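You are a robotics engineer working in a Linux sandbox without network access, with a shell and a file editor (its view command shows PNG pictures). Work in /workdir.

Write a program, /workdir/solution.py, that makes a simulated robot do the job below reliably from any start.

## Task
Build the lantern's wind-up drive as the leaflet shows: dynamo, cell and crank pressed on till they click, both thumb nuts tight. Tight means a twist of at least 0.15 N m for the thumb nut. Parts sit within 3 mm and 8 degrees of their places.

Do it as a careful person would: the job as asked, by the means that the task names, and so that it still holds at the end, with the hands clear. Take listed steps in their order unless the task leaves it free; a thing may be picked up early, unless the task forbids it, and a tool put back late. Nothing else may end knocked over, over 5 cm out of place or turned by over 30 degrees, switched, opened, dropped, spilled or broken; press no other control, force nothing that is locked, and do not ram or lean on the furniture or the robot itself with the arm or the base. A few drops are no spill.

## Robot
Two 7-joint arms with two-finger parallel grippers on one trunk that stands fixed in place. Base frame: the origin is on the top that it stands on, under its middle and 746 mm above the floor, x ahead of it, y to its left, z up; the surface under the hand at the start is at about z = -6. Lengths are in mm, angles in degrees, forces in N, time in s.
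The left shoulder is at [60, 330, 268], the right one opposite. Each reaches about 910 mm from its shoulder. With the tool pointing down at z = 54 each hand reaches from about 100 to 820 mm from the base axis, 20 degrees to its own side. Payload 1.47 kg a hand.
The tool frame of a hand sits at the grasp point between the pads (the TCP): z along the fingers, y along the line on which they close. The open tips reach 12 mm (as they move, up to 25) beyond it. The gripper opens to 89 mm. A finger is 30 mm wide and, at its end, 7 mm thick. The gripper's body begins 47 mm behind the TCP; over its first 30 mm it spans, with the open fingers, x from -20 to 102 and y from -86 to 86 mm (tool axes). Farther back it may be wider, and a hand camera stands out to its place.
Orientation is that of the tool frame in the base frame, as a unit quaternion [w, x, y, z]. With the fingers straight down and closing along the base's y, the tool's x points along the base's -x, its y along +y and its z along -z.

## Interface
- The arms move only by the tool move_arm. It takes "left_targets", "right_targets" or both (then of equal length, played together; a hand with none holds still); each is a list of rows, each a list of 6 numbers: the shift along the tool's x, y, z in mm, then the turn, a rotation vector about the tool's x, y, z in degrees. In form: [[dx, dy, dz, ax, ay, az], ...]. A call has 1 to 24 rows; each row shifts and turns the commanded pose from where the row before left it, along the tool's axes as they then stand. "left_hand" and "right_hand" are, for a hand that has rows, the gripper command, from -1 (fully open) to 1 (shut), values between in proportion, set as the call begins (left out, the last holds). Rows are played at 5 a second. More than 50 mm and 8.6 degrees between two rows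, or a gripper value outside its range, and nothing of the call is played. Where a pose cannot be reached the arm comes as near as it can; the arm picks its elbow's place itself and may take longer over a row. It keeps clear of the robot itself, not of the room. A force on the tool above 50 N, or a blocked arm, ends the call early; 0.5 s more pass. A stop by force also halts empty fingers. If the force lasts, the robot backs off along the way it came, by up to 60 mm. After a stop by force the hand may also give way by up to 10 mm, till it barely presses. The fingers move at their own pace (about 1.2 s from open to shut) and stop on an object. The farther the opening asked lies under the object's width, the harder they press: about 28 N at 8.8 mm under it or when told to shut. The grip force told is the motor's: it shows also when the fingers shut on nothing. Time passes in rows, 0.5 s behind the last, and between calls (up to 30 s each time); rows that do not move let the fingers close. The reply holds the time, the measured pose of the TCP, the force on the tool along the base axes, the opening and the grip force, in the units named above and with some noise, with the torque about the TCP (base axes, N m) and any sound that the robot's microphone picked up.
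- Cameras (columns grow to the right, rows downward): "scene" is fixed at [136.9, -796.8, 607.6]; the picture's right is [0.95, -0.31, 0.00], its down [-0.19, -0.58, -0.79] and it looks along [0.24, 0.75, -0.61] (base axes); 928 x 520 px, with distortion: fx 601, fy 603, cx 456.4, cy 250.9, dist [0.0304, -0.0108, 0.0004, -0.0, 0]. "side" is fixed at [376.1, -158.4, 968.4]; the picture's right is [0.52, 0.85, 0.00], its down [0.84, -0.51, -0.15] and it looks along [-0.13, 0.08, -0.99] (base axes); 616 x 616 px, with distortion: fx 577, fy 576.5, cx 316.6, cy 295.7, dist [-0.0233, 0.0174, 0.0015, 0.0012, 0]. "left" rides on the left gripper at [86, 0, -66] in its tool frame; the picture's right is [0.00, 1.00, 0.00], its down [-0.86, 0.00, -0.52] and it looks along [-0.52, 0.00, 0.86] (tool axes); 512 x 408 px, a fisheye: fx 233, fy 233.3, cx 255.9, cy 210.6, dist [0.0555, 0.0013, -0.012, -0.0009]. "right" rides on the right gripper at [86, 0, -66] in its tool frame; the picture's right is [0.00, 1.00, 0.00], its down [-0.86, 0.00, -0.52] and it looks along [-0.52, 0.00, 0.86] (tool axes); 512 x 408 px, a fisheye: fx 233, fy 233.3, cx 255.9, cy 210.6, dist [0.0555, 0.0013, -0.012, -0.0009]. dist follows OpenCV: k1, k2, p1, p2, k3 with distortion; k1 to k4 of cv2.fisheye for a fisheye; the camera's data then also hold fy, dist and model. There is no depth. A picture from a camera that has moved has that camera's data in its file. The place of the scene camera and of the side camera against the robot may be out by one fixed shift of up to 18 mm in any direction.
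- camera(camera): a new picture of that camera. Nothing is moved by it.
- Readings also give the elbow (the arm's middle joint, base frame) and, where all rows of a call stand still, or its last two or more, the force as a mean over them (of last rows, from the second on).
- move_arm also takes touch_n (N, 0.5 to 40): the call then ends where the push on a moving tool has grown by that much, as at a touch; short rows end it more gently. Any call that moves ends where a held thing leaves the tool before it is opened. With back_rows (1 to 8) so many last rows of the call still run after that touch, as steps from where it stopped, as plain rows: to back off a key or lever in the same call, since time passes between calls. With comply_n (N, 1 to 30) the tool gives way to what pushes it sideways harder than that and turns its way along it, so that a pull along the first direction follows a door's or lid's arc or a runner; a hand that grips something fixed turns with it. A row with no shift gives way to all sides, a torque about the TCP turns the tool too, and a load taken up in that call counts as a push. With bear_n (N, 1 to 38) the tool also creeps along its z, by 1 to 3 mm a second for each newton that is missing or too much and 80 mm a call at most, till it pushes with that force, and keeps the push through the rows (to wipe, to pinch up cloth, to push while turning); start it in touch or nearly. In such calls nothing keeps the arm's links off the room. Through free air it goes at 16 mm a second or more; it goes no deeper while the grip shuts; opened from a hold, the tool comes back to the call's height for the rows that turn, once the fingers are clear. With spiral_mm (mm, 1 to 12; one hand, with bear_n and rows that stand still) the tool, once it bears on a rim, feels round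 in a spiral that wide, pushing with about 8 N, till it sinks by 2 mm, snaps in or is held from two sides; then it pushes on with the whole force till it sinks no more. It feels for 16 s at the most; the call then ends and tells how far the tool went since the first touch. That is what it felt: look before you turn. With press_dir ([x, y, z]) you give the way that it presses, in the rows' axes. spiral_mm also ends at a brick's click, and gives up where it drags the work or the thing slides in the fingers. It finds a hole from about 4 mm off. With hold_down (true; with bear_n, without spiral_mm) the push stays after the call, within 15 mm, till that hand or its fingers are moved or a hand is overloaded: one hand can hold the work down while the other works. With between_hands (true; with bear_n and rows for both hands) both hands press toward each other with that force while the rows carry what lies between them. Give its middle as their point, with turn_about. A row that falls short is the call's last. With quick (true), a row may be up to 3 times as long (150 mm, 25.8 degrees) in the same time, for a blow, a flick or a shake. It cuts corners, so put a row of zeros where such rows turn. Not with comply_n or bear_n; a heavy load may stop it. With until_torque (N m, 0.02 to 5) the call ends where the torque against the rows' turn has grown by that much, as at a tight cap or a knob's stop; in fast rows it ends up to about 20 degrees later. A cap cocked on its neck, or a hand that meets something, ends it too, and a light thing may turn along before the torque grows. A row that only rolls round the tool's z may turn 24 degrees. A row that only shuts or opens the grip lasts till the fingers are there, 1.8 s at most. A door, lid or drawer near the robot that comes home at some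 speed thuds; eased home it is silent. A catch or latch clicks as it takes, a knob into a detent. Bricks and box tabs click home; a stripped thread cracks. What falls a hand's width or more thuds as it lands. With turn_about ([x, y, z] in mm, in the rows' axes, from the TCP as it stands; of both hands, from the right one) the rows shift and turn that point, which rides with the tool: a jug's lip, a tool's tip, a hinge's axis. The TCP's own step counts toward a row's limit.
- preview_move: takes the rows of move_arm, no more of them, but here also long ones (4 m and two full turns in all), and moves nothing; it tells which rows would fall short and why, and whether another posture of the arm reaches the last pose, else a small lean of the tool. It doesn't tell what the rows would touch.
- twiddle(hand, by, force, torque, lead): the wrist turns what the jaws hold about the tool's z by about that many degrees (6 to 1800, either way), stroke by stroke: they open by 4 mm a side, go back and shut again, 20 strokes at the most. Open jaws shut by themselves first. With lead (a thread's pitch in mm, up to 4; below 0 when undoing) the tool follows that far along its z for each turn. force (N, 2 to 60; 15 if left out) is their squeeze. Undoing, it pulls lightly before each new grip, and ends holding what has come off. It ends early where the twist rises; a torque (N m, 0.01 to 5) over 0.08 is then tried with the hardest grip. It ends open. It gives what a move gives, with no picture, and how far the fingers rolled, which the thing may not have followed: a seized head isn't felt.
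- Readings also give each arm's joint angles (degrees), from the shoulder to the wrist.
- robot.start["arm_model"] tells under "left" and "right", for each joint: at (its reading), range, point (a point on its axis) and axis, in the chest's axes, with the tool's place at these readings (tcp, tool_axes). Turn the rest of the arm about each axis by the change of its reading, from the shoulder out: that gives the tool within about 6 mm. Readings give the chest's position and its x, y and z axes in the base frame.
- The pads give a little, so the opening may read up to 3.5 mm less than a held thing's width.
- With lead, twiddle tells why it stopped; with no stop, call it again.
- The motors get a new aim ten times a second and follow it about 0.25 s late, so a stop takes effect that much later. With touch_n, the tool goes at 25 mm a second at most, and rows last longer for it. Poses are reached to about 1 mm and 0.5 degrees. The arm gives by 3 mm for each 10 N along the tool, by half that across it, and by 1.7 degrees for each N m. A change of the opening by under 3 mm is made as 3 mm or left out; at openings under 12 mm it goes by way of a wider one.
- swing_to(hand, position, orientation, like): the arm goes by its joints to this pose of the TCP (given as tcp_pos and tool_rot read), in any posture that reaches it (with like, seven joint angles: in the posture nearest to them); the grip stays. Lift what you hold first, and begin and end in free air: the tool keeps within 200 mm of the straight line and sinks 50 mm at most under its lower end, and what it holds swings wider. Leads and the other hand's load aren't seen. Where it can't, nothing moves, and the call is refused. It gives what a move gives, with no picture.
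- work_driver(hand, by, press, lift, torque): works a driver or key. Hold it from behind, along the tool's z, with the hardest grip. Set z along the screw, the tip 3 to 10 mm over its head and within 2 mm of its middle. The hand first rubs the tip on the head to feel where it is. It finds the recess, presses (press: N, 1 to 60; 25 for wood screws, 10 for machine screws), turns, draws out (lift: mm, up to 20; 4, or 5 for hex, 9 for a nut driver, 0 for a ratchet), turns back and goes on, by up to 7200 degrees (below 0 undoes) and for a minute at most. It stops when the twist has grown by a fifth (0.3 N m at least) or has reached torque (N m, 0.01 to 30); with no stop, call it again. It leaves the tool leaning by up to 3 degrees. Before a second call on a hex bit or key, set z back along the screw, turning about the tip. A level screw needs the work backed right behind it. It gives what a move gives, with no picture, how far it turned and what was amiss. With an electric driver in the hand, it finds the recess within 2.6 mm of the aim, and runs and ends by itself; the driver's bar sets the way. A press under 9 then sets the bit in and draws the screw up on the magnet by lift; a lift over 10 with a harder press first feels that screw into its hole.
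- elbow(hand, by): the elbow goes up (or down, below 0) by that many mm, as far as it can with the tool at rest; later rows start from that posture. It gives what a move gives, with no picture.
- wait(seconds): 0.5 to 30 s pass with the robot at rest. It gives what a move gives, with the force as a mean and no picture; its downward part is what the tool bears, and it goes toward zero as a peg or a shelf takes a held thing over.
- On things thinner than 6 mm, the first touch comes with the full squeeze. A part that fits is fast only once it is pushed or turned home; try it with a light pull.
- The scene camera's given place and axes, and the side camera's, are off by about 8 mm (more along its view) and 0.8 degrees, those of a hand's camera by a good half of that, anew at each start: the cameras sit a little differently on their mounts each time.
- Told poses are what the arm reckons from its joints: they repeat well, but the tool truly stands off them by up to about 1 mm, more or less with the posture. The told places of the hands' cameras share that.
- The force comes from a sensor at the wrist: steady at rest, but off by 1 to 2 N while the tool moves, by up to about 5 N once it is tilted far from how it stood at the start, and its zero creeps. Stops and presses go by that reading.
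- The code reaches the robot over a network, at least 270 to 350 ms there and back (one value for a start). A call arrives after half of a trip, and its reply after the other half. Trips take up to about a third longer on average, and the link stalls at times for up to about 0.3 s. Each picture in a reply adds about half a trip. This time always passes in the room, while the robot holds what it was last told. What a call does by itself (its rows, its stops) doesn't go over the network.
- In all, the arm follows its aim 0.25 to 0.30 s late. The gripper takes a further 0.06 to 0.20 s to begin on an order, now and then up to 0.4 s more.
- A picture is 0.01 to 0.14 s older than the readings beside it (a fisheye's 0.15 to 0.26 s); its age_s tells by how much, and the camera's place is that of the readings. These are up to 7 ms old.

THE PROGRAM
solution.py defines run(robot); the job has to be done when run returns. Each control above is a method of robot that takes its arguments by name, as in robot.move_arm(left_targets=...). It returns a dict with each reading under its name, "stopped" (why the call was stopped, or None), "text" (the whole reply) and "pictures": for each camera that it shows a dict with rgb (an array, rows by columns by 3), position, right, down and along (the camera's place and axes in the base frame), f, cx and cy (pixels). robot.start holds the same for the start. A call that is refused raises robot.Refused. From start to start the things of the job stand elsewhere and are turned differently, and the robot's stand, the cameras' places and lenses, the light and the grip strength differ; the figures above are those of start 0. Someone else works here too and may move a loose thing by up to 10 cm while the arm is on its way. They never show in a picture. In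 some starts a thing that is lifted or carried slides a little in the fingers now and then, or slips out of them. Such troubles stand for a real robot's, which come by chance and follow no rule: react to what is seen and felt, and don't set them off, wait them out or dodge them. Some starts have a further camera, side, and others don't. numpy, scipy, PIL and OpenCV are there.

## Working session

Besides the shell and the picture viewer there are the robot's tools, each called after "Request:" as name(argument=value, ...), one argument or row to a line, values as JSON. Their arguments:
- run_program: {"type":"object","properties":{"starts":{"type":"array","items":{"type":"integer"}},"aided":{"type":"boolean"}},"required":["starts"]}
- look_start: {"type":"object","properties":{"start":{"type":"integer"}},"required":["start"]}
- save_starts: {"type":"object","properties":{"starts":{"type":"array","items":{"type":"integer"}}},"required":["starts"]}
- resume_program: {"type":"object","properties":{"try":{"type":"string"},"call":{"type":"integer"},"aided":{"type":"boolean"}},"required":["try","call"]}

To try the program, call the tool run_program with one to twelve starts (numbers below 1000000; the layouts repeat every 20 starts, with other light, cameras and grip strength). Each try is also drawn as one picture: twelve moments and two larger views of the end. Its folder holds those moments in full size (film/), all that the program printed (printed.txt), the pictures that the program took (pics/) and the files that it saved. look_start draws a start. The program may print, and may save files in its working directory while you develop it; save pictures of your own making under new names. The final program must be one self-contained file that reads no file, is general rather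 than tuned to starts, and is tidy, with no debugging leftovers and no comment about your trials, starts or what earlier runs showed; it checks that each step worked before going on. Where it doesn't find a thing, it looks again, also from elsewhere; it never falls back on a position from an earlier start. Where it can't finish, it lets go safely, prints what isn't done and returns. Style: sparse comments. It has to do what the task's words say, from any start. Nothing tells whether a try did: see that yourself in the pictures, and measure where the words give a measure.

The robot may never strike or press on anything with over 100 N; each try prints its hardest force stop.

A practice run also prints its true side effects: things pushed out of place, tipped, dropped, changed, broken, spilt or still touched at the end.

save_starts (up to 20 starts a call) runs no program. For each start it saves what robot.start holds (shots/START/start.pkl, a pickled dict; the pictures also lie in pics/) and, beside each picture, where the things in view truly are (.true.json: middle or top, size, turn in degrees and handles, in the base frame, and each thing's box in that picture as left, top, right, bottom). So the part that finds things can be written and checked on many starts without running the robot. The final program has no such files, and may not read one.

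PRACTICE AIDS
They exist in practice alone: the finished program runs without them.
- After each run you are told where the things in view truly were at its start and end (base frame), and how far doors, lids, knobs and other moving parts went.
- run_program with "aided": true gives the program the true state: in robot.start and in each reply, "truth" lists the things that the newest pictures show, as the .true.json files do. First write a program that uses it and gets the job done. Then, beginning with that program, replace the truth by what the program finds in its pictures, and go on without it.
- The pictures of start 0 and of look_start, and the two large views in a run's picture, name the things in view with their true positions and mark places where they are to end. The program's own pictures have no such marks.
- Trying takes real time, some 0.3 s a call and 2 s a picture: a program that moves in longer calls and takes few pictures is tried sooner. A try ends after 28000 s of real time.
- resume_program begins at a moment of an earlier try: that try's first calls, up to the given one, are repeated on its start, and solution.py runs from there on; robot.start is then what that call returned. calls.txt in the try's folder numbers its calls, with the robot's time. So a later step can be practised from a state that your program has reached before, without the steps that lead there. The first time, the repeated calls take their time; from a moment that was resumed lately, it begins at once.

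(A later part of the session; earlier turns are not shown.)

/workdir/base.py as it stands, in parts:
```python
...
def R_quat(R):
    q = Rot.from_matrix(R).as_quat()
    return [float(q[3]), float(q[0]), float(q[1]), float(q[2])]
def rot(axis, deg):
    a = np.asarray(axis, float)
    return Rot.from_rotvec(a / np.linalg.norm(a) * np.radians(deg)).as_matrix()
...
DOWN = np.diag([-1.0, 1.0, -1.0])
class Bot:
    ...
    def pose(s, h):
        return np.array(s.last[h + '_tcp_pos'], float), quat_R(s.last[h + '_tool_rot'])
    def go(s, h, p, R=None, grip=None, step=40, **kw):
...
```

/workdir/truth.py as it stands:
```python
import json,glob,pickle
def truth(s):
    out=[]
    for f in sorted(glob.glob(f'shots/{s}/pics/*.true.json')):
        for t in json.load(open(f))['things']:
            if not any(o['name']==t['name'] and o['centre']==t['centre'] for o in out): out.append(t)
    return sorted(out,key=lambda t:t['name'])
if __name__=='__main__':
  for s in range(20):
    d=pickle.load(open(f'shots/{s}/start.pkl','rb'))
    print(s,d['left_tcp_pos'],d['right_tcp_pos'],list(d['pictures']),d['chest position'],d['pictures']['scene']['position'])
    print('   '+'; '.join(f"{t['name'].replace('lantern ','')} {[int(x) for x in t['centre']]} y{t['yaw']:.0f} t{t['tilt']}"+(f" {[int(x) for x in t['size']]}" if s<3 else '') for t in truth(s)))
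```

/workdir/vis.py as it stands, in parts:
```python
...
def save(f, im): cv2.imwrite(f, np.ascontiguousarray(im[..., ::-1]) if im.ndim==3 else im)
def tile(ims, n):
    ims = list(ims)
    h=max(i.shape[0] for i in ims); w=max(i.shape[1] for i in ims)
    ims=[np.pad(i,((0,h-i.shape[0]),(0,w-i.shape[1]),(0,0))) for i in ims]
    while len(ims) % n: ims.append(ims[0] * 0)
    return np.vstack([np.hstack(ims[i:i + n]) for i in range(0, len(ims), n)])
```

View /tmp/a.png

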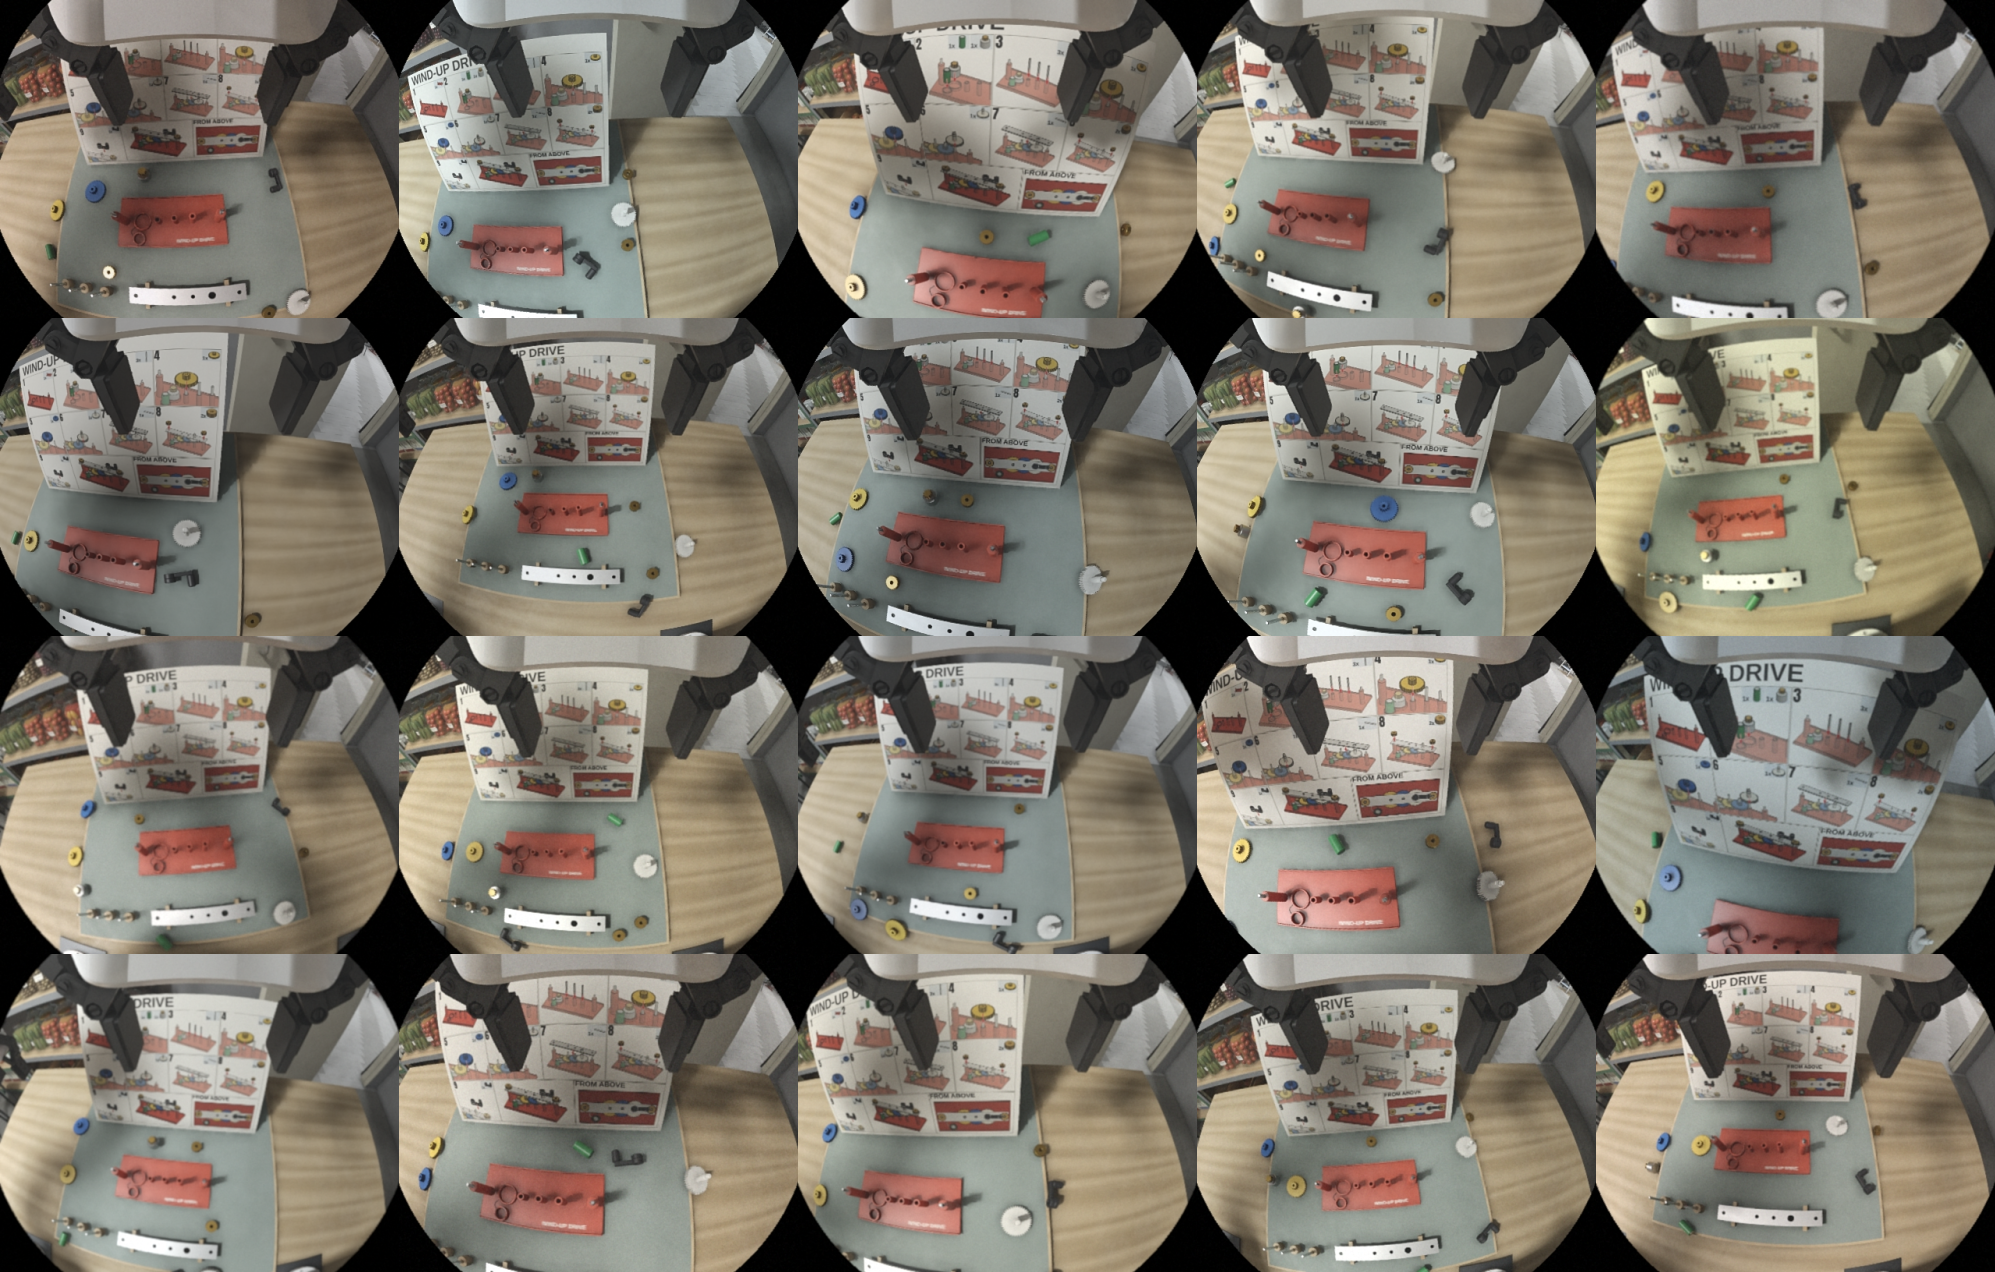

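View /tmp/b.png

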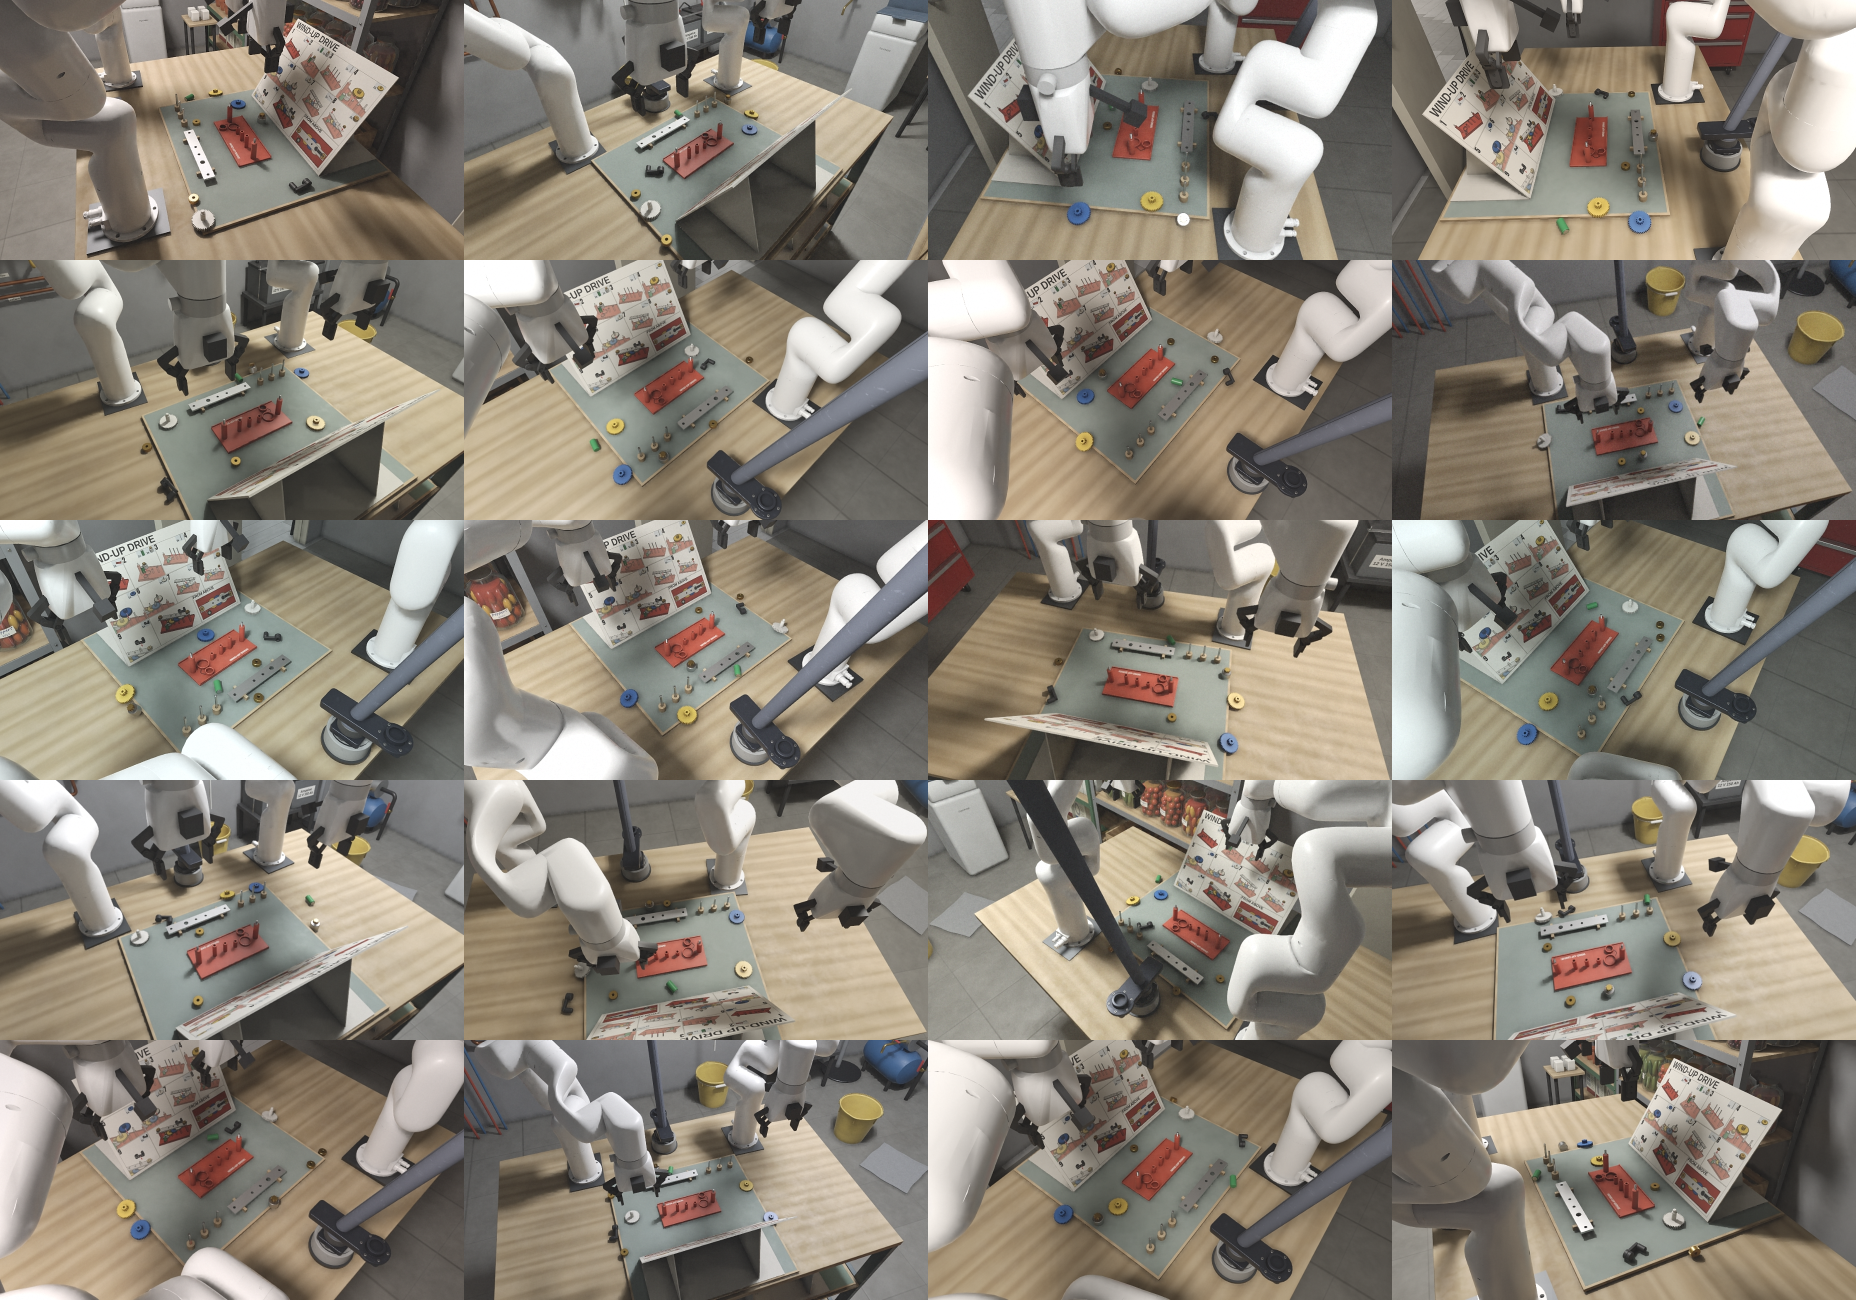

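```bash
cd /workdir
cat >> base.py <<'E'

class Chain:
    def __init__(s, m, chest):
        s.at = np.array(m['at']); s.lim = np.array(m['range'])
        s.pt = np.array(m['point']) + chest; s.ax = np.array(m['axis'])
        s.ax /= np.linalg.norm(s.ax, axis=1)[:, None]
        s.tcp = np.array(m['tcp']) + chest; s.R = np.array(m['tool_axes']).T
    def fk(s, q):
        Rs = Rot.from_rotvec(s.ax * np.radians(q - s.at)[:, None]).as_matrix()
        R, t, pts, axs = np.eye(3), np.zeros(3), [], []
        for i in range(7):
            pts.append(R @ s.pt[i] + t); axs.append(R @ s.ax[i])
            R = R @ Rs[i]; t = pts[-1] - R @ s.pt[i]
        return R @ s.tcp + t, R @ s.R, np.array(pts), np.array(axs)
    def ik(s, p, R):
        w = p - 250 * R[:, 2] - s.pt[0]
        q = np.array([np.degrees(np.arctan2(w[1], w[0])) * s.ax[0, 2], 0, 0, 120, 0, 60, 0])
        for i in range(60):
            pc, Rc, pts, axs = s.fk(q)
            e = np.r_[(p - pc) / 300, Rot.from_matrix(R @ Rc.T).as_rotvec()]
            if np.abs(e).max() < 1e-4: break
            J = np.hstack([np.cross(axs, pc - pts) / 300, axs]).T; J[:, 2] = 0
            d = np.degrees(J.T @ np.linalg.solve(J @ J.T + 1e-3 * np.eye(6), e))
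            q = q + d * min(1, 30 / np.abs(d).max())
        q[[0, 4, 6]] = (q[[0, 4, 6]] + 180) % 360 - 180
        return q, np.abs(e).max()
def swing(b, h, p, R):
    ch = Chain(b.r.start['arm_model'][h], np.array(b.r.start['chest position']))
    q, e = ch.ik(np.array(p, float), R)
    t = b.last['clock']
    try:
        b.last = b.r.swing_to(hand=h, position=[float(v) for v in p], orientation=R_quat(R), like=[float(v) for v in np.clip(q,ch.lim[:,0],ch.lim[:,1])])
    except b.r.Refused as ex:
        print('refused', h, np.round(p), np.round(q), e, ex); return False
    pm, Rm = b.pose(h)
    print('swing', h, np.round(p), 'dt %.1f' % (b.last['clock'] - t), np.round(q), 'dq', np.round(b.last[h + '_joint angles'] - q), 'err', np.round(pm - p, 1), np.round(Rot.from_matrix(Rm @ R.T).as_rotvec(degrees=True), 2), b.last['stopped'])
    return True
E
cat base.py > solution.py; cat >> solution.py <<'E'
def run(robot):
    b = Bot(robot)
    T = {t['name']: t for t in robot.start['truth']}
    def snap(h, tag):
        b.last = robot.wait(seconds=0.5)
        r = robot.camera(camera=h)
        pickle.dump((r['pictures'][h], {k: v for k, v in b.last.items() if k != 'pictures'}), open(f'snap{b.n:03d}_{h}_{tag}.pkl', 'wb')); b.n += 1
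    def view(h, c, dist, yaw, lean, tag, off=0):
        R = rot(Z, yaw) @ rot(Y, lean) @ DOWN
        al = R @ rot(Y, off) @ np.array([-0.52, 0, 0.855])
        p = np.array(c) - al * dist - R @ np.array([86, 0, -66.])
        if swing(b, h, p, R): snap(h, tag)
    swing(b, 'left', [350, 450, 300], rot(Z, 60) @ DOWN)
    print(b.last['text'])
    F = np.array(T['lantern drive frame']['centre'])
    for yaw, lean, d, off in [(0, 0, 220, 0), (0, 30, 190, 0), (60, 0, 200, 10), (-60, 0, 200, 10), (90, 0, 200, 10), (-90, 0, 200, 10), (0, -25, 220, 0), (0, 0, 150, 31)]:
        view('right', F, d, yaw, lean, 'frame', off)
    for dy in (-70, 0, 70):
        view('right', F + [0, dy, 0], 135, 0, 0, 'frame', 31)
        view('right', F + [0, dy, 0], 170, 0, -35, 'frame', 0)
    p, R = b.pose('right')
    b.go('right', [330, -150, 150], DOWN)
    for rows in ([[0]*6], [[0]*6]*3, [[0.3,0,0,0,0,0]], [[0.3,0,0,0,0,0]], [[0.3,0,0,0,0,0]], [[0.3,0,0,0,0,0]], [[-0.3,0,0,0,0,0]], [[-0.3,0,0,0,0,0]], [[-0.3,0,0,0,0,0]], [[-0.3,0,0,0,0,0]],[[0,30,0,0,0,0]], [[0]*6], [[0,-30,0,0,0,0]], [[0]*6],[[0,0,30,0,0,0]], [[0]*6], [[0,0,-30,0,0,0]], [[0]*6]):
        b.last = robot.move_arm(right_targets=rows); print(rows[0], b.last['right_tcp_pos'], b.last['right_tool_rot'], b.last['clock'])
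    c = T['lantern crank']['centre']
    view('right', c, 110, 10, 0, 'crank', 31)
    view('right', c, 160, 100, -35, 'crank', 0)
    view('right', c, 170, 10, 0, 'crank', 31)
    view('right', c, 160, 10, -35, 'crank', 0)
    view('right', c, 170, 10, 0, 'crank', 31)
    c = T['dynamo']['centre']
    view('right', c, 170, 0, 0, 'dynamo', 31)
    view('right', c, 135, 0, 0, 'dynamo', -8)
    swing(b, 'right', [400, -150, 250], DOWN)
    swing(b, 'right', [380, -120, 300], rot(Z, -90) @ DOWN)
    view('left', [380, -120, 370], 300, -90, -58, 'gripper', 0)
    b.last = robot.move_arm(right_targets=[[0]*6], right_hand=0.5); snap('left', 'gripper'); snap('right', 'half')
    b.last = robot.move_arm(right_targets=[[0]*6], right_hand=1); snap('left', 'gripper'); snap('right', 'shut')
    swing(b, 'right', [380, -120, 300], DOWN); snap('left', 'gripper')
    b.last = robot.move_arm(right_targets=[[0]*6], right_hand=-1)
    swing(b, 'right', [350, -600, 300], rot(Z, -90) @ DOWN)
    swing(b, 'left', [350, 100, 250], DOWN)
    c = T['blue gear']['centre']
    view('left', c, 110, 0, 0, 'blue', 31)
    view('left', c, 200, 0, 0, 'blue', 0)
    c = T['storage cell']['centre']
    view('left', c, 160, 30, 0, 'cell', 0)
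    view('left', c, 200, 120, 0, 'cell', 31)
    view('left', c, 140, 170, 0, 'cell', 0)
    view('left', c, 200, 120, 0, 'cell', 31)
    view('left', [241, 11, 36], 170, 130, -20, 'axle', 0)
    view('left', T['top plate']['centre'], 170, 0, 0, 'plate', 31)
    c = T['white gear']['centre']
    view('left', c, 170, -90, 0, 'white', 31)
    view('left', c, 170, -60, 0, 'white', 31)
    view('left', c, 90, -60, 0, 'white', 31)
    view('left', c, 130, -60, 0, 'white', 0)
    view('left', c, 160, -60, -25, 'white', 0)
E
```

```text
(no output)
```

Request:
run_program(
  starts=[0],
  aided=true,
)

```text
start 0: the program ran to its end; ended at 209 s after 133 calls; force stops 0; side effects: none; picture: runs/003_start0/film.png
truly, at the start (base frame, mm): axle middle [239.0, 56.0, 36.0], turned -87.0 degrees; axle middle [241.0, 11.0, 36.0], turned -87.0 degrees; axle middle [244.0, -34.0, 36.0], turned -87.0 degrees; yellow gear middle [392.0, 126.0, 9.0], turned 164.0 degrees; blue gear middle [446.0, 26.0, 12.0], turned 113.0 degrees; white gear middle [215.0, -392.0, 22.0], turned -54.0 degrees; top plate middle [253.0, -184.0, 17.0], turned -87.0 degrees; dynamo middle [486.0, -87.0, 19.0], turned -31.0 degrees; storage cell middle [292.0, 125.0, 3.0], turned 121.0 degrees; thumb nut middle [282.0, -36.0, 8.0], turned -101.0 degrees; thumb nut middle [207.0, -330.0, 8.0], turned 15.0 degrees; lantern crank middle [474.0, -366.0, 12.0], turned -168.0 degrees; lantern drive frame middle [391.0, -150.0, 41.0], turned -87.0 degrees; leaflet middle [619.0, -137.0, 136.0], turned -87.0 degrees; project board middle [456.0, -146.0, 8.0], turned -87.0 degrees
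truly, at the end (base frame, mm): axle middle [239.0, 56.0, 36.0], turned -87.0 degrees; axle middle [241.0, 11.0, 36.0], turned -87.0 degrees; axle middle [244.0, -34.0, 36.0], turned -87.0 degrees; yellow gear middle [392.0, 126.0, 9.0], turned 164.0 degrees; blue gear middle [446.0, 26.0, 12.0], turned 113.0 degrees; white gear middle [215.0, -392.0, 22.0], turned -54.0 degrees; top plate middle [253.0, -184.0, 17.0], turned -87.0 degrees; dynamo middle [495.0, -154.0, 19.0], turned -30.0 degrees; storage cell middle [292.0, 125.0, 3.0], turned 121.0 degrees; thumb nut middle [282.0, -36.0, 8.0], turned -101.0 degrees; thumb nut middle [207.0, -330.0, 8.0], turned 15.0 degrees; lantern crank middle [474.0, -366.0, 12.0], turned -168.0 degrees; lantern drive frame middle [391.0, -150.0, 41.0], turned -87.0 degrees; project board middle [456.0, -146.0, 8.0], turned -87.0 degrees; leaflet middle [667.0, -114.0, 136.0], turned -79.0 degrees
wing left [380.  79. 412.] dt 6.2 [ 11. -30.   0. 133.  60.  74.  85.] dq [-2. -0.  1.  0.  1.  0. -0.] err [-0.2 -0.4  0.2] [ 0.05 -0.17  0.19] None
swing right [ 380 -120  300] dt 3.3 [  33.  -19.    0.  124.    0.   75. -147.] dq [ 2. -0. -1.  0. -0. -0.  0.] err [-0.3  0.1  0.1] [ 0.   -0.11  0.  ] None
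swing right [ 350 -600  300] dt 2.7 [ -43.  -16.    0.  122.    0.   74. -133.] dq [ 3.  0. -2.  0. -1. -0.  1.] err [-0.6 -0.5 -0.1] [ 0.08 -0.08 -0.16] None
swing left [350 100 250] dt 5.5 [  38.  -20.    0.  133.    0.   67. -142.] dq [ 1.  0. -1. -0. -0.  0.  0.] err [0.3 0.1 0. ] [0.11 0.11 0.11] None
swing left [531.  26.  56.] dt 2.2 [  33.   30.    0.  106.    0.   44. -147.] dq [ 1.  0. -2. -0.  1.  0. -1.] err [-0.4  0.4 -0.8] [0.23 0.34 0.23] None
swing left [428.  26. 117.] dt 1.9 [  40.   10.    0.  124.    0.   46. -140.] dq [-1. -0.  1.  0. -0. -0.  0.] err [ 0.  -0.1  0.1] [ 0.   -0.11  0.23] None
swing left [294. 126.  74.] dt 2.2 [  41.  -14.    0.  160.    0.   33. -109.] dq [-3. -0.  3.  0.  1. -0. -1.] err [-0.   0.1 -0.2] [-0.16 -0.28  0.13] None
swing left [250. 199. 137.] dt 3.2 [ 35. -46.   0. 169.   0.  56. -25.] dq [-0. -0.  0.  0.  0. -0.  0.] err [ 0.2  0.3 -0. ] [-0.21 -0.14  0.41] None
swing left [279. 127.  57.] dt 2.7 [ 43. -12.   0. 163.   0.  29.  33.] dq [ 0.  0. -1. -0. -0. -0.  0.] err [ 0.1  0.3 -0.1] [0.   0.   0.02] None
swing left [250. 199. 137.] dt 2.6 [ 35. -46.   0. 169.   0.  56. -25.] dq [-0. -0.  0.  0.  0.  0. -0.] err [-0.1  0.4  0.2] [ 0.  0. -0.] None
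swing left [260. -12. 110.] dt 2.8 [ 58.  11.   0. 123.   3.  67.   6.] dq [-5.  0.  6. -0. -1. -0.  1.] err [ 0.  -0.3 -0.1] [0.09 0.02 0.04] None
swing left [ 338. -184.  121.] dt 4.0 [  62.   28.    0.   97.    0.   55. -118.] dq [-1.  0.  2. -0. -1.  0.  0.] err [ 0.  -0.1 -0.2] [0.11 0.34 0.  ] None
refused left [ 215. -477.  126.] [ 79.  57.   0.  50.   0.  69. 169.] 0.3042674434995329 it found no way there; nothing moved
refused left [ 258. -466.  126.] [  76.   59.    0.   47.    0.   72. -164.] 0.3092447035436838 it found no way there; nothing moved
refused left [ 258. -466.   46.] [  76.   63.    0.   52.    0.   59. -164.] 0.2550079089509465 it found no way there; nothing moved
refused left [ 224. -408.   67.] [  77.   81.    0.   13.    0.   85. -163.] 0.13062992642327306 it found no way there; nothing moved
refused left [ 201. -368.   87.] [  80.   42.    0.   88.  -18.   27. -146.] 6.139202668790194e-06 it found no way there; nothing moved
```

```bash
cd /workdir; grep -v '^left_\|^right_' runs/003_start0/printed.txt | cut -c1-220 | head -56
```

```text
swing left [350 450 300] dt 2.6 [ -22.  -32.    0.  135.    0.   78. -142.] dq [ 1. -0. -1.  0. -0. -0.  0.] err [ 0.5  0.  -0.5] [-0.1  -0.06 -0.1 ] None
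clock: 2.6
chest position: [-0.2, 0.0, 267.8]
chest axes: [[1.0, 0.0, 0.0], [0.0, 1.0, 0.0], [0.0, 0.0, 1.0]]
swing right [ 363. -150.  163.] dt 1.8 [  31.  -18.    0.  146.    0.   51. -149.] dq [ 1. -0. -0.  0. -1. -0.  1.] err [ 0.3 -0.1 -0.1] [-0.23 -0.23  0.  ] None
swing right [ 428. -150.  131.] dt 2.3 [  20.   18.    0.  110.   10.   81. -164.] dq [-1. -0.  1.  0. -0. -0.  1.] err [0.3 0.1 0.1] [-0.31 -0.09 -0.27] None
swing right [ 398. -139.  161.] dt 7.6 [ 30. -10.   0. 140.   0.  51. 150.] dq [-6. -0.  5.  0.  1. -0. -1.] err [ 0.3 -0.1  0. ] [ 0.16 -0.04  0.  ] None
swing right [ 398. -161.  161.] dt 6.2 [ 27. -13.   0. 142.  -0.  51. -93.] dq [ 3. -0. -3.  0. -1. -0.  1.] err [-0.  -0.1 -0.3] [ 0.1  -0.06  0.1 ] None
swing right [ 391. -137.  161.] dt 5.7 [ 30. -11.   0. 141.   0.  51. 120.] dq [-3.  0.  4.  0.  1. -0. -1.] err [0.2 0.2 0. ] [0. 0. 0.] None
swing right [ 391. -163.  161.] dt 5.1 [ 27. -14.   0. 143.  -0.  51. -63.] dq [ 1.  0. -1.  0. -0. -0. -0.] err [ 0.2  0.2 -0.3] [0.16 0.   0.16] None
swing right [ 314. -150.  140.] dt 2.4 [  42.  -37.    0.  171.  -33.   31. -112.] dq [ 0.  0. -0. -0. -0.  0. -0.] err [-0.4  0.2 -0.3] [-0.16  0.04  0.2 ] None
swing right [ 476. -150.  125.] dt 2.4 [  23.    5.    0.  129.    0.   46. -157.] dq [ 1.  0. -2. -0.  0.  0. -0.] err [ 0.1  0.4 -0.2] [0.11 0.11 0.  ] None
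swing right [ 476. -220.  110.] dt 1.7 [  15.    3.    0.  135.    0.   42. -165.] dq [ 5. -0. -5.  0.  1. -0. -1.] err [ 0.1 -0.4  0.6] [ 0.34 -0.11  0.  ] None
swing right [ 344. -220.  105.] dt 3.1 [ 13. -32.   0. 177. -82.   8. -87.] dq [ 0. -0.  0.  0.  1.  0. -0.] err [-0.3  0.1  0.3] [-0.22 -0.02 -0.07] None
swing right [ 476. -150.  110.] dt 3.2 [  23.    7.    0.  130.    0.   43. -157.] dq [-0.  0.  0. -0. -0.  0.  0.] err [ 0.2  0.4 -0.1] [-0.11  0.    0.  ] None
swing right [ 344. -150.  105.] dt 3.1 [ 34. -23.   0. 168. -78.  19. -74.] dq [-1. -0.  1.  0.  0. -0.  0.] err [-0.2  0.4  0.1] [ 0.11 -0.06  0.03] None
swing right [476. -80. 110.] dt 3.0 [  31.   12.    0.  123.    0.   45. -149.] dq [-0.  0.  0.  0. -0. -0.  0.] err [-0.1 -0.2 -0.3] [ 0.   -0.11  0.  ] None
swing right [344. -80. 105.] dt 3.1 [ 47. -12.   0. 158. -73.  26. -68.] dq [-2.  0.  2.  0. -0. -0.  0.] err [-0.  -0.2 -0.3] [-0.03 -0.28  0.11] None
[0, 0, 0, 0, 0, 0] [330.3, -149.8, 149.9] [0.0, 0.0, 1.0, 0.0] 75.2
[0, 0, 0, 0, 0, 0] [330.3, -149.8, 149.9] [0.0, 0.0, 1.0, 0.001] 76.7
[0.3, 0, 0, 0, 0, 0] [330.3, -149.8, 149.9] [0.0, 0.0, 1.0, 0.001] 77.7
[0.3, 0, 0, 0, 0, 0] [329.2, -150.5, 149.8] [0.0, 0.0, 1.0, 0.0] 78.8
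[0.3, 0, 0, 0, 0, 0] [329.2, -150.4, 149.8] [0.0, 0.0, 1.0, 0.0] 79.8
[0.3, 0, 0, 0, 0, 0] [329.2, -150.4, 149.8] [0.0, 0.0, 1.0, 0.0] 80.9
[-0.3, 0, 0, 0, 0, 0] [329.2, -150.4, 149.8] [0.0, 0.0, 1.0, 0.0] 81.9
[-0.3, 0, 0, 0, 0, 0] [329.2, -150.4, 149.8] [0.0, 0.0, 1.0, 0.0] 83.0
[-0.3, 0, 0, 0, 0, 0] [329.2, -150.4, 149.8] [0.0, 0.0, 1.0, 0.0] 84.0
[-0.3, 0, 0, 0, 0, 0] [330.2, -149.5, 149.9] [0.0, 0.0, 1.0, 0.001] 85.0
[0, 30, 0, 0, 0, 0] [329.7, -119.8, 149.7] [0.0, 0.0, 1.0, -0.001] 86.1
[0, 0, 0, 0, 0, 0] [329.5, -120.1, 149.7] [0.0, 0.0, 1.0, 0.001] 87.2
[0, -30, 0, 0, 0, 0] [329.7, -150.7, 149.6] [0.0, 0.0, 1.0, 0.001] 88.4
[0, 0, 0, 0, 0, 0] [329.9, -150.4, 149.7] [0.0, 0.0, 1.0, 0.0] 89.4
[0, 0, 30, 0, 0, 0] [329.6, -150.5, 120.0] [-0.001, 0.0, 1.0, 0.0] 90.5
[0, 0, 0, 0, 0, 0] [329.5, -150.6, 120.2] [0.0, 0.0, 1.0, 0.001] 91.5
[0, 0, -30, 0, 0, 0] [330.1, -150.4, 150.4] [0.001, -0.001, 1.0, 0.001] 92.5
[0, 0, 0, 0, 0, 0] [330.4, -150.3, 150.3] [0.0, 0.0, 1.0, 0.0] 93.6
swing right [ 558. -351.   56.] dt 6.9 [ -2.  20.   0. 122.   0.  38. 168.] dq [ 1. -0. -1.  0.  0.  0. -0.] err [0.5 0.1 0.2] [-0.11 -0.01 -0.13] None
swing right [ 481. -404.   72.] dt 4.2 [-24.  20.   0. 120.  32.  64.  36.] dq [ 0.  0. -0. -0. -0.  0. -0.] err [-0.5 -0.1 -0.2] [0.03 0.19 0.19] None
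swing right [ 558. -351.  116.] dt 4.0 [ -2.  14.   0. 120.   0.  47. 168.] dq [ 4. -0. -4.  0.  1.  0. -1.] err [ 0.  -0.3  0.7] [ 0.11  0.01 -0.13] None
swing right [ 436. -373.   72.] dt 3.9 [ -1.  -4.   0. 154. 126.   8.  45.] dq [-9. -0.  9.  0.  0.  1. -0.] err [-0.6 -0.2 -0.4] [-0.11 -0.17 -0.06] None
swing right [ 558. -351.  116.] dt 4.0 [ -2.  14.   0. 120.   0.  47. 168.] dq [ 3. -0. -4.  0.  1. -0. -1.] err [ 0.2  0.  -0. ] [ 0.12 -0.1   0.1 ] None
swing right [571. -87. 123.] dt 7.8 [  25.   24.    0.  102.    0.   53. -155.] dq [-3.  0.  4.  0. -2. -0.  1.] err [-0.3 -0.1 -0.1] [-0.23 -0.11  0.23] None
swing right [486. -87.  58.] dt 1.9 [  30.   19.    0.  123.   -0.   38. -150.] dq [-3. -0.  3.  0. -2. -0.  2.] err [-0.9  0.3 -0.1] [-0.23 -0.23  0.23] None
swing right [ 400 -150  250] dt 2.3 [  28.  -17.    0.  131.    0.   66. -152.] dq [ 1. -0. -1.  0. -0. -0.  0.] err [-0.2 -0.3 -0.2] [ 0.11 -0.23  0.23] None
swing right [ 380 -120  300] dt 2.9 [ 33. -19.   0. 124.   0.  75. -57.] dq [-2.  0.  2. -0.  0. -0. -0.] err [ 0.   0.3 -0.3] [-0.16 -0.   -0.08] None
swing left [380.  79. 412.] dt 6.2 [ 11. -30.   0. 133.  60.  74.  85.] dq [-2. -0.  1.  0.  1.  0. -0.] err [-0.2 -0.4  0.2] [ 0.05 -0.17  0.19] None
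swing right [ 380 -120  300] dt 3.3 [  33.  -19.    0.  124.    0.   75. -147.] dq [ 2. -0. -1.  0. -0. -0.  0.] err [-0.3  0.1  0.1] [ 0.   -0.11  0.  ] None
swing right [ 350 -600  300] dt 2.7 [ -43.  -16.    0.  122.    0.   74. -133.] dq [ 3.  0. -2.  0. -1. -0.  1.] err [-0.6 -0.5 -0.1] [ 0.08 -0.08 -0.16] None
swing left [350 100 250] dt 5.5 [  38.  -20.    0.  133.    0.   67. -142.] dq [ 1.  0. -1. -0. -0.  0.  0.] err [0.3 0.1 0. ] [0.11 0.11 0.11] None
swing left [531.  26.  56.] dt 2.2 [  33.   30.    0.  106.    0.   44. -147.] dq [ 1.  0. -2. -0.  1.  0. -1.] err [-0.4  0.4 -0.8] [0.23 0.34 0.23] None
swing left [428.  26. 117.] dt 1.9 [  40.   10.    0.  124.    0.   46. -140.] dq [-1. -0.  1.  0. -0. -0.  0.] err [ 0.  -0.1  0.1] [ 0.   -0.11  0.23] None
swing left [294. 126.  74.] dt 2.2 [  41.  -14.    0.  160.    0.   33. -109.] dq [-3. -0.  3.  0.  1. -0. -1.] err [-0.   0.1 -0.2] [-0.16 -0.28  0.13] None
swing left [250. 199. 137.] dt 3.2 [ 35. -46.   0. 169.   0.  56. -25.] dq [-0. -0.  0.  0.  0. -0.  0.] err [ 0.2  0.3 -0. ] [-0.21 -0.14  0.41] None
swing left [279. 127.  57.] dt 2.7 [ 43. -12.   0. 163.   0.  29.  33.] dq [ 0.  0. -1. -0. -0. -0.  0.] err [ 0.1  0.3 -0.1] [0.   0.   0.02] None
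swing left [250. 199. 137.] dt 2.6 [ 35. -46.   0. 169.   0.  56. -25.] dq [-0. -0.  0.  0.  0.  0. -0.] err [-0.1  0.4  0.2] [ 0.  0. -0.] None
swing left [260. -12. 110.] dt 2.8 [ 58.  11.   0. 123.   3.  67.   6.] dq [-5.  0.  6. -0. -1. -0.  1.] err [ 0.  -0.3 -0.1] [0.09 0.02 0.04] None
```

View /workdir/runs/003_start0/film.png

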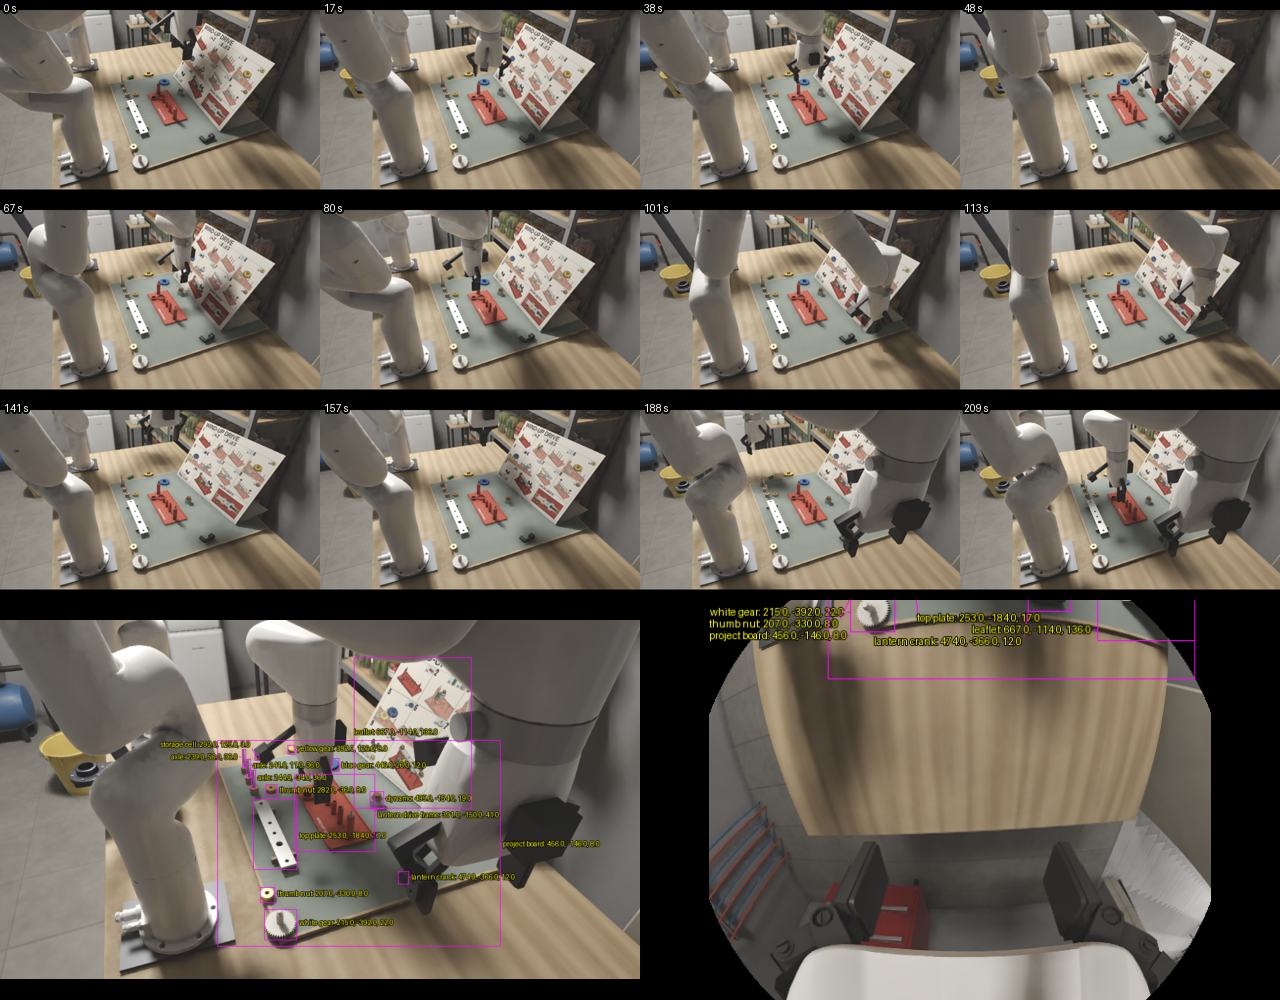

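```bash
cd /workdir; ls runs/003_start0/*.pkl | xargs -n1 basename | tr '\n' ' '; cat > t1.py <<'E'
from vis import *
fs=sorted(glob.glob('runs/003_start0/snap*.pkl'))
L=[pickle.load(open(f,'rb'))[0]['rgb'][::-1,::-1] for f in fs]
save('/tmp/a.png',tile([L[i] for i in (7,9,14,15,21,23,25,26,27,29,32,33)],4))
E
python3 t1.py
```

```text
snap000_right_frame.pkl snap001_right_frame.pkl snap002_right_frame.pkl snap003_right_frame.pkl snap004_right_frame.pkl snap005_right_frame.pkl snap006_right_frame.pkl snap007_right_frame.pkl snap008_right_frame.pkl snap009_right_frame.pkl snap010_right_frame.pkl snap011_right_frame.pkl snap012_right_frame.pkl snap013_right_frame.pkl snap014_right_crank.pkl snap015_right_crank.pkl snap016_right_crank.pkl snap017_right_crank.pkl snap018_right_crank.pkl snap019_right_dynamo.pkl snap020_right_dynamo.pkl snap021_left_gripper.pkl snap022_left_gripper.pkl snap023_right_half.pkl snap024_left_gripper.pkl snap025_right_shut.pkl snap026_left_gripper.pkl snap027_left_blue.pkl snap028_left_blue.pkl snap029_left_cell.pkl snap030_left_cell.pkl snap031_left_cell.pkl snap032_left_cell.pkl snap033_left_axle.pkl snap034_left_plate.pkl 
```

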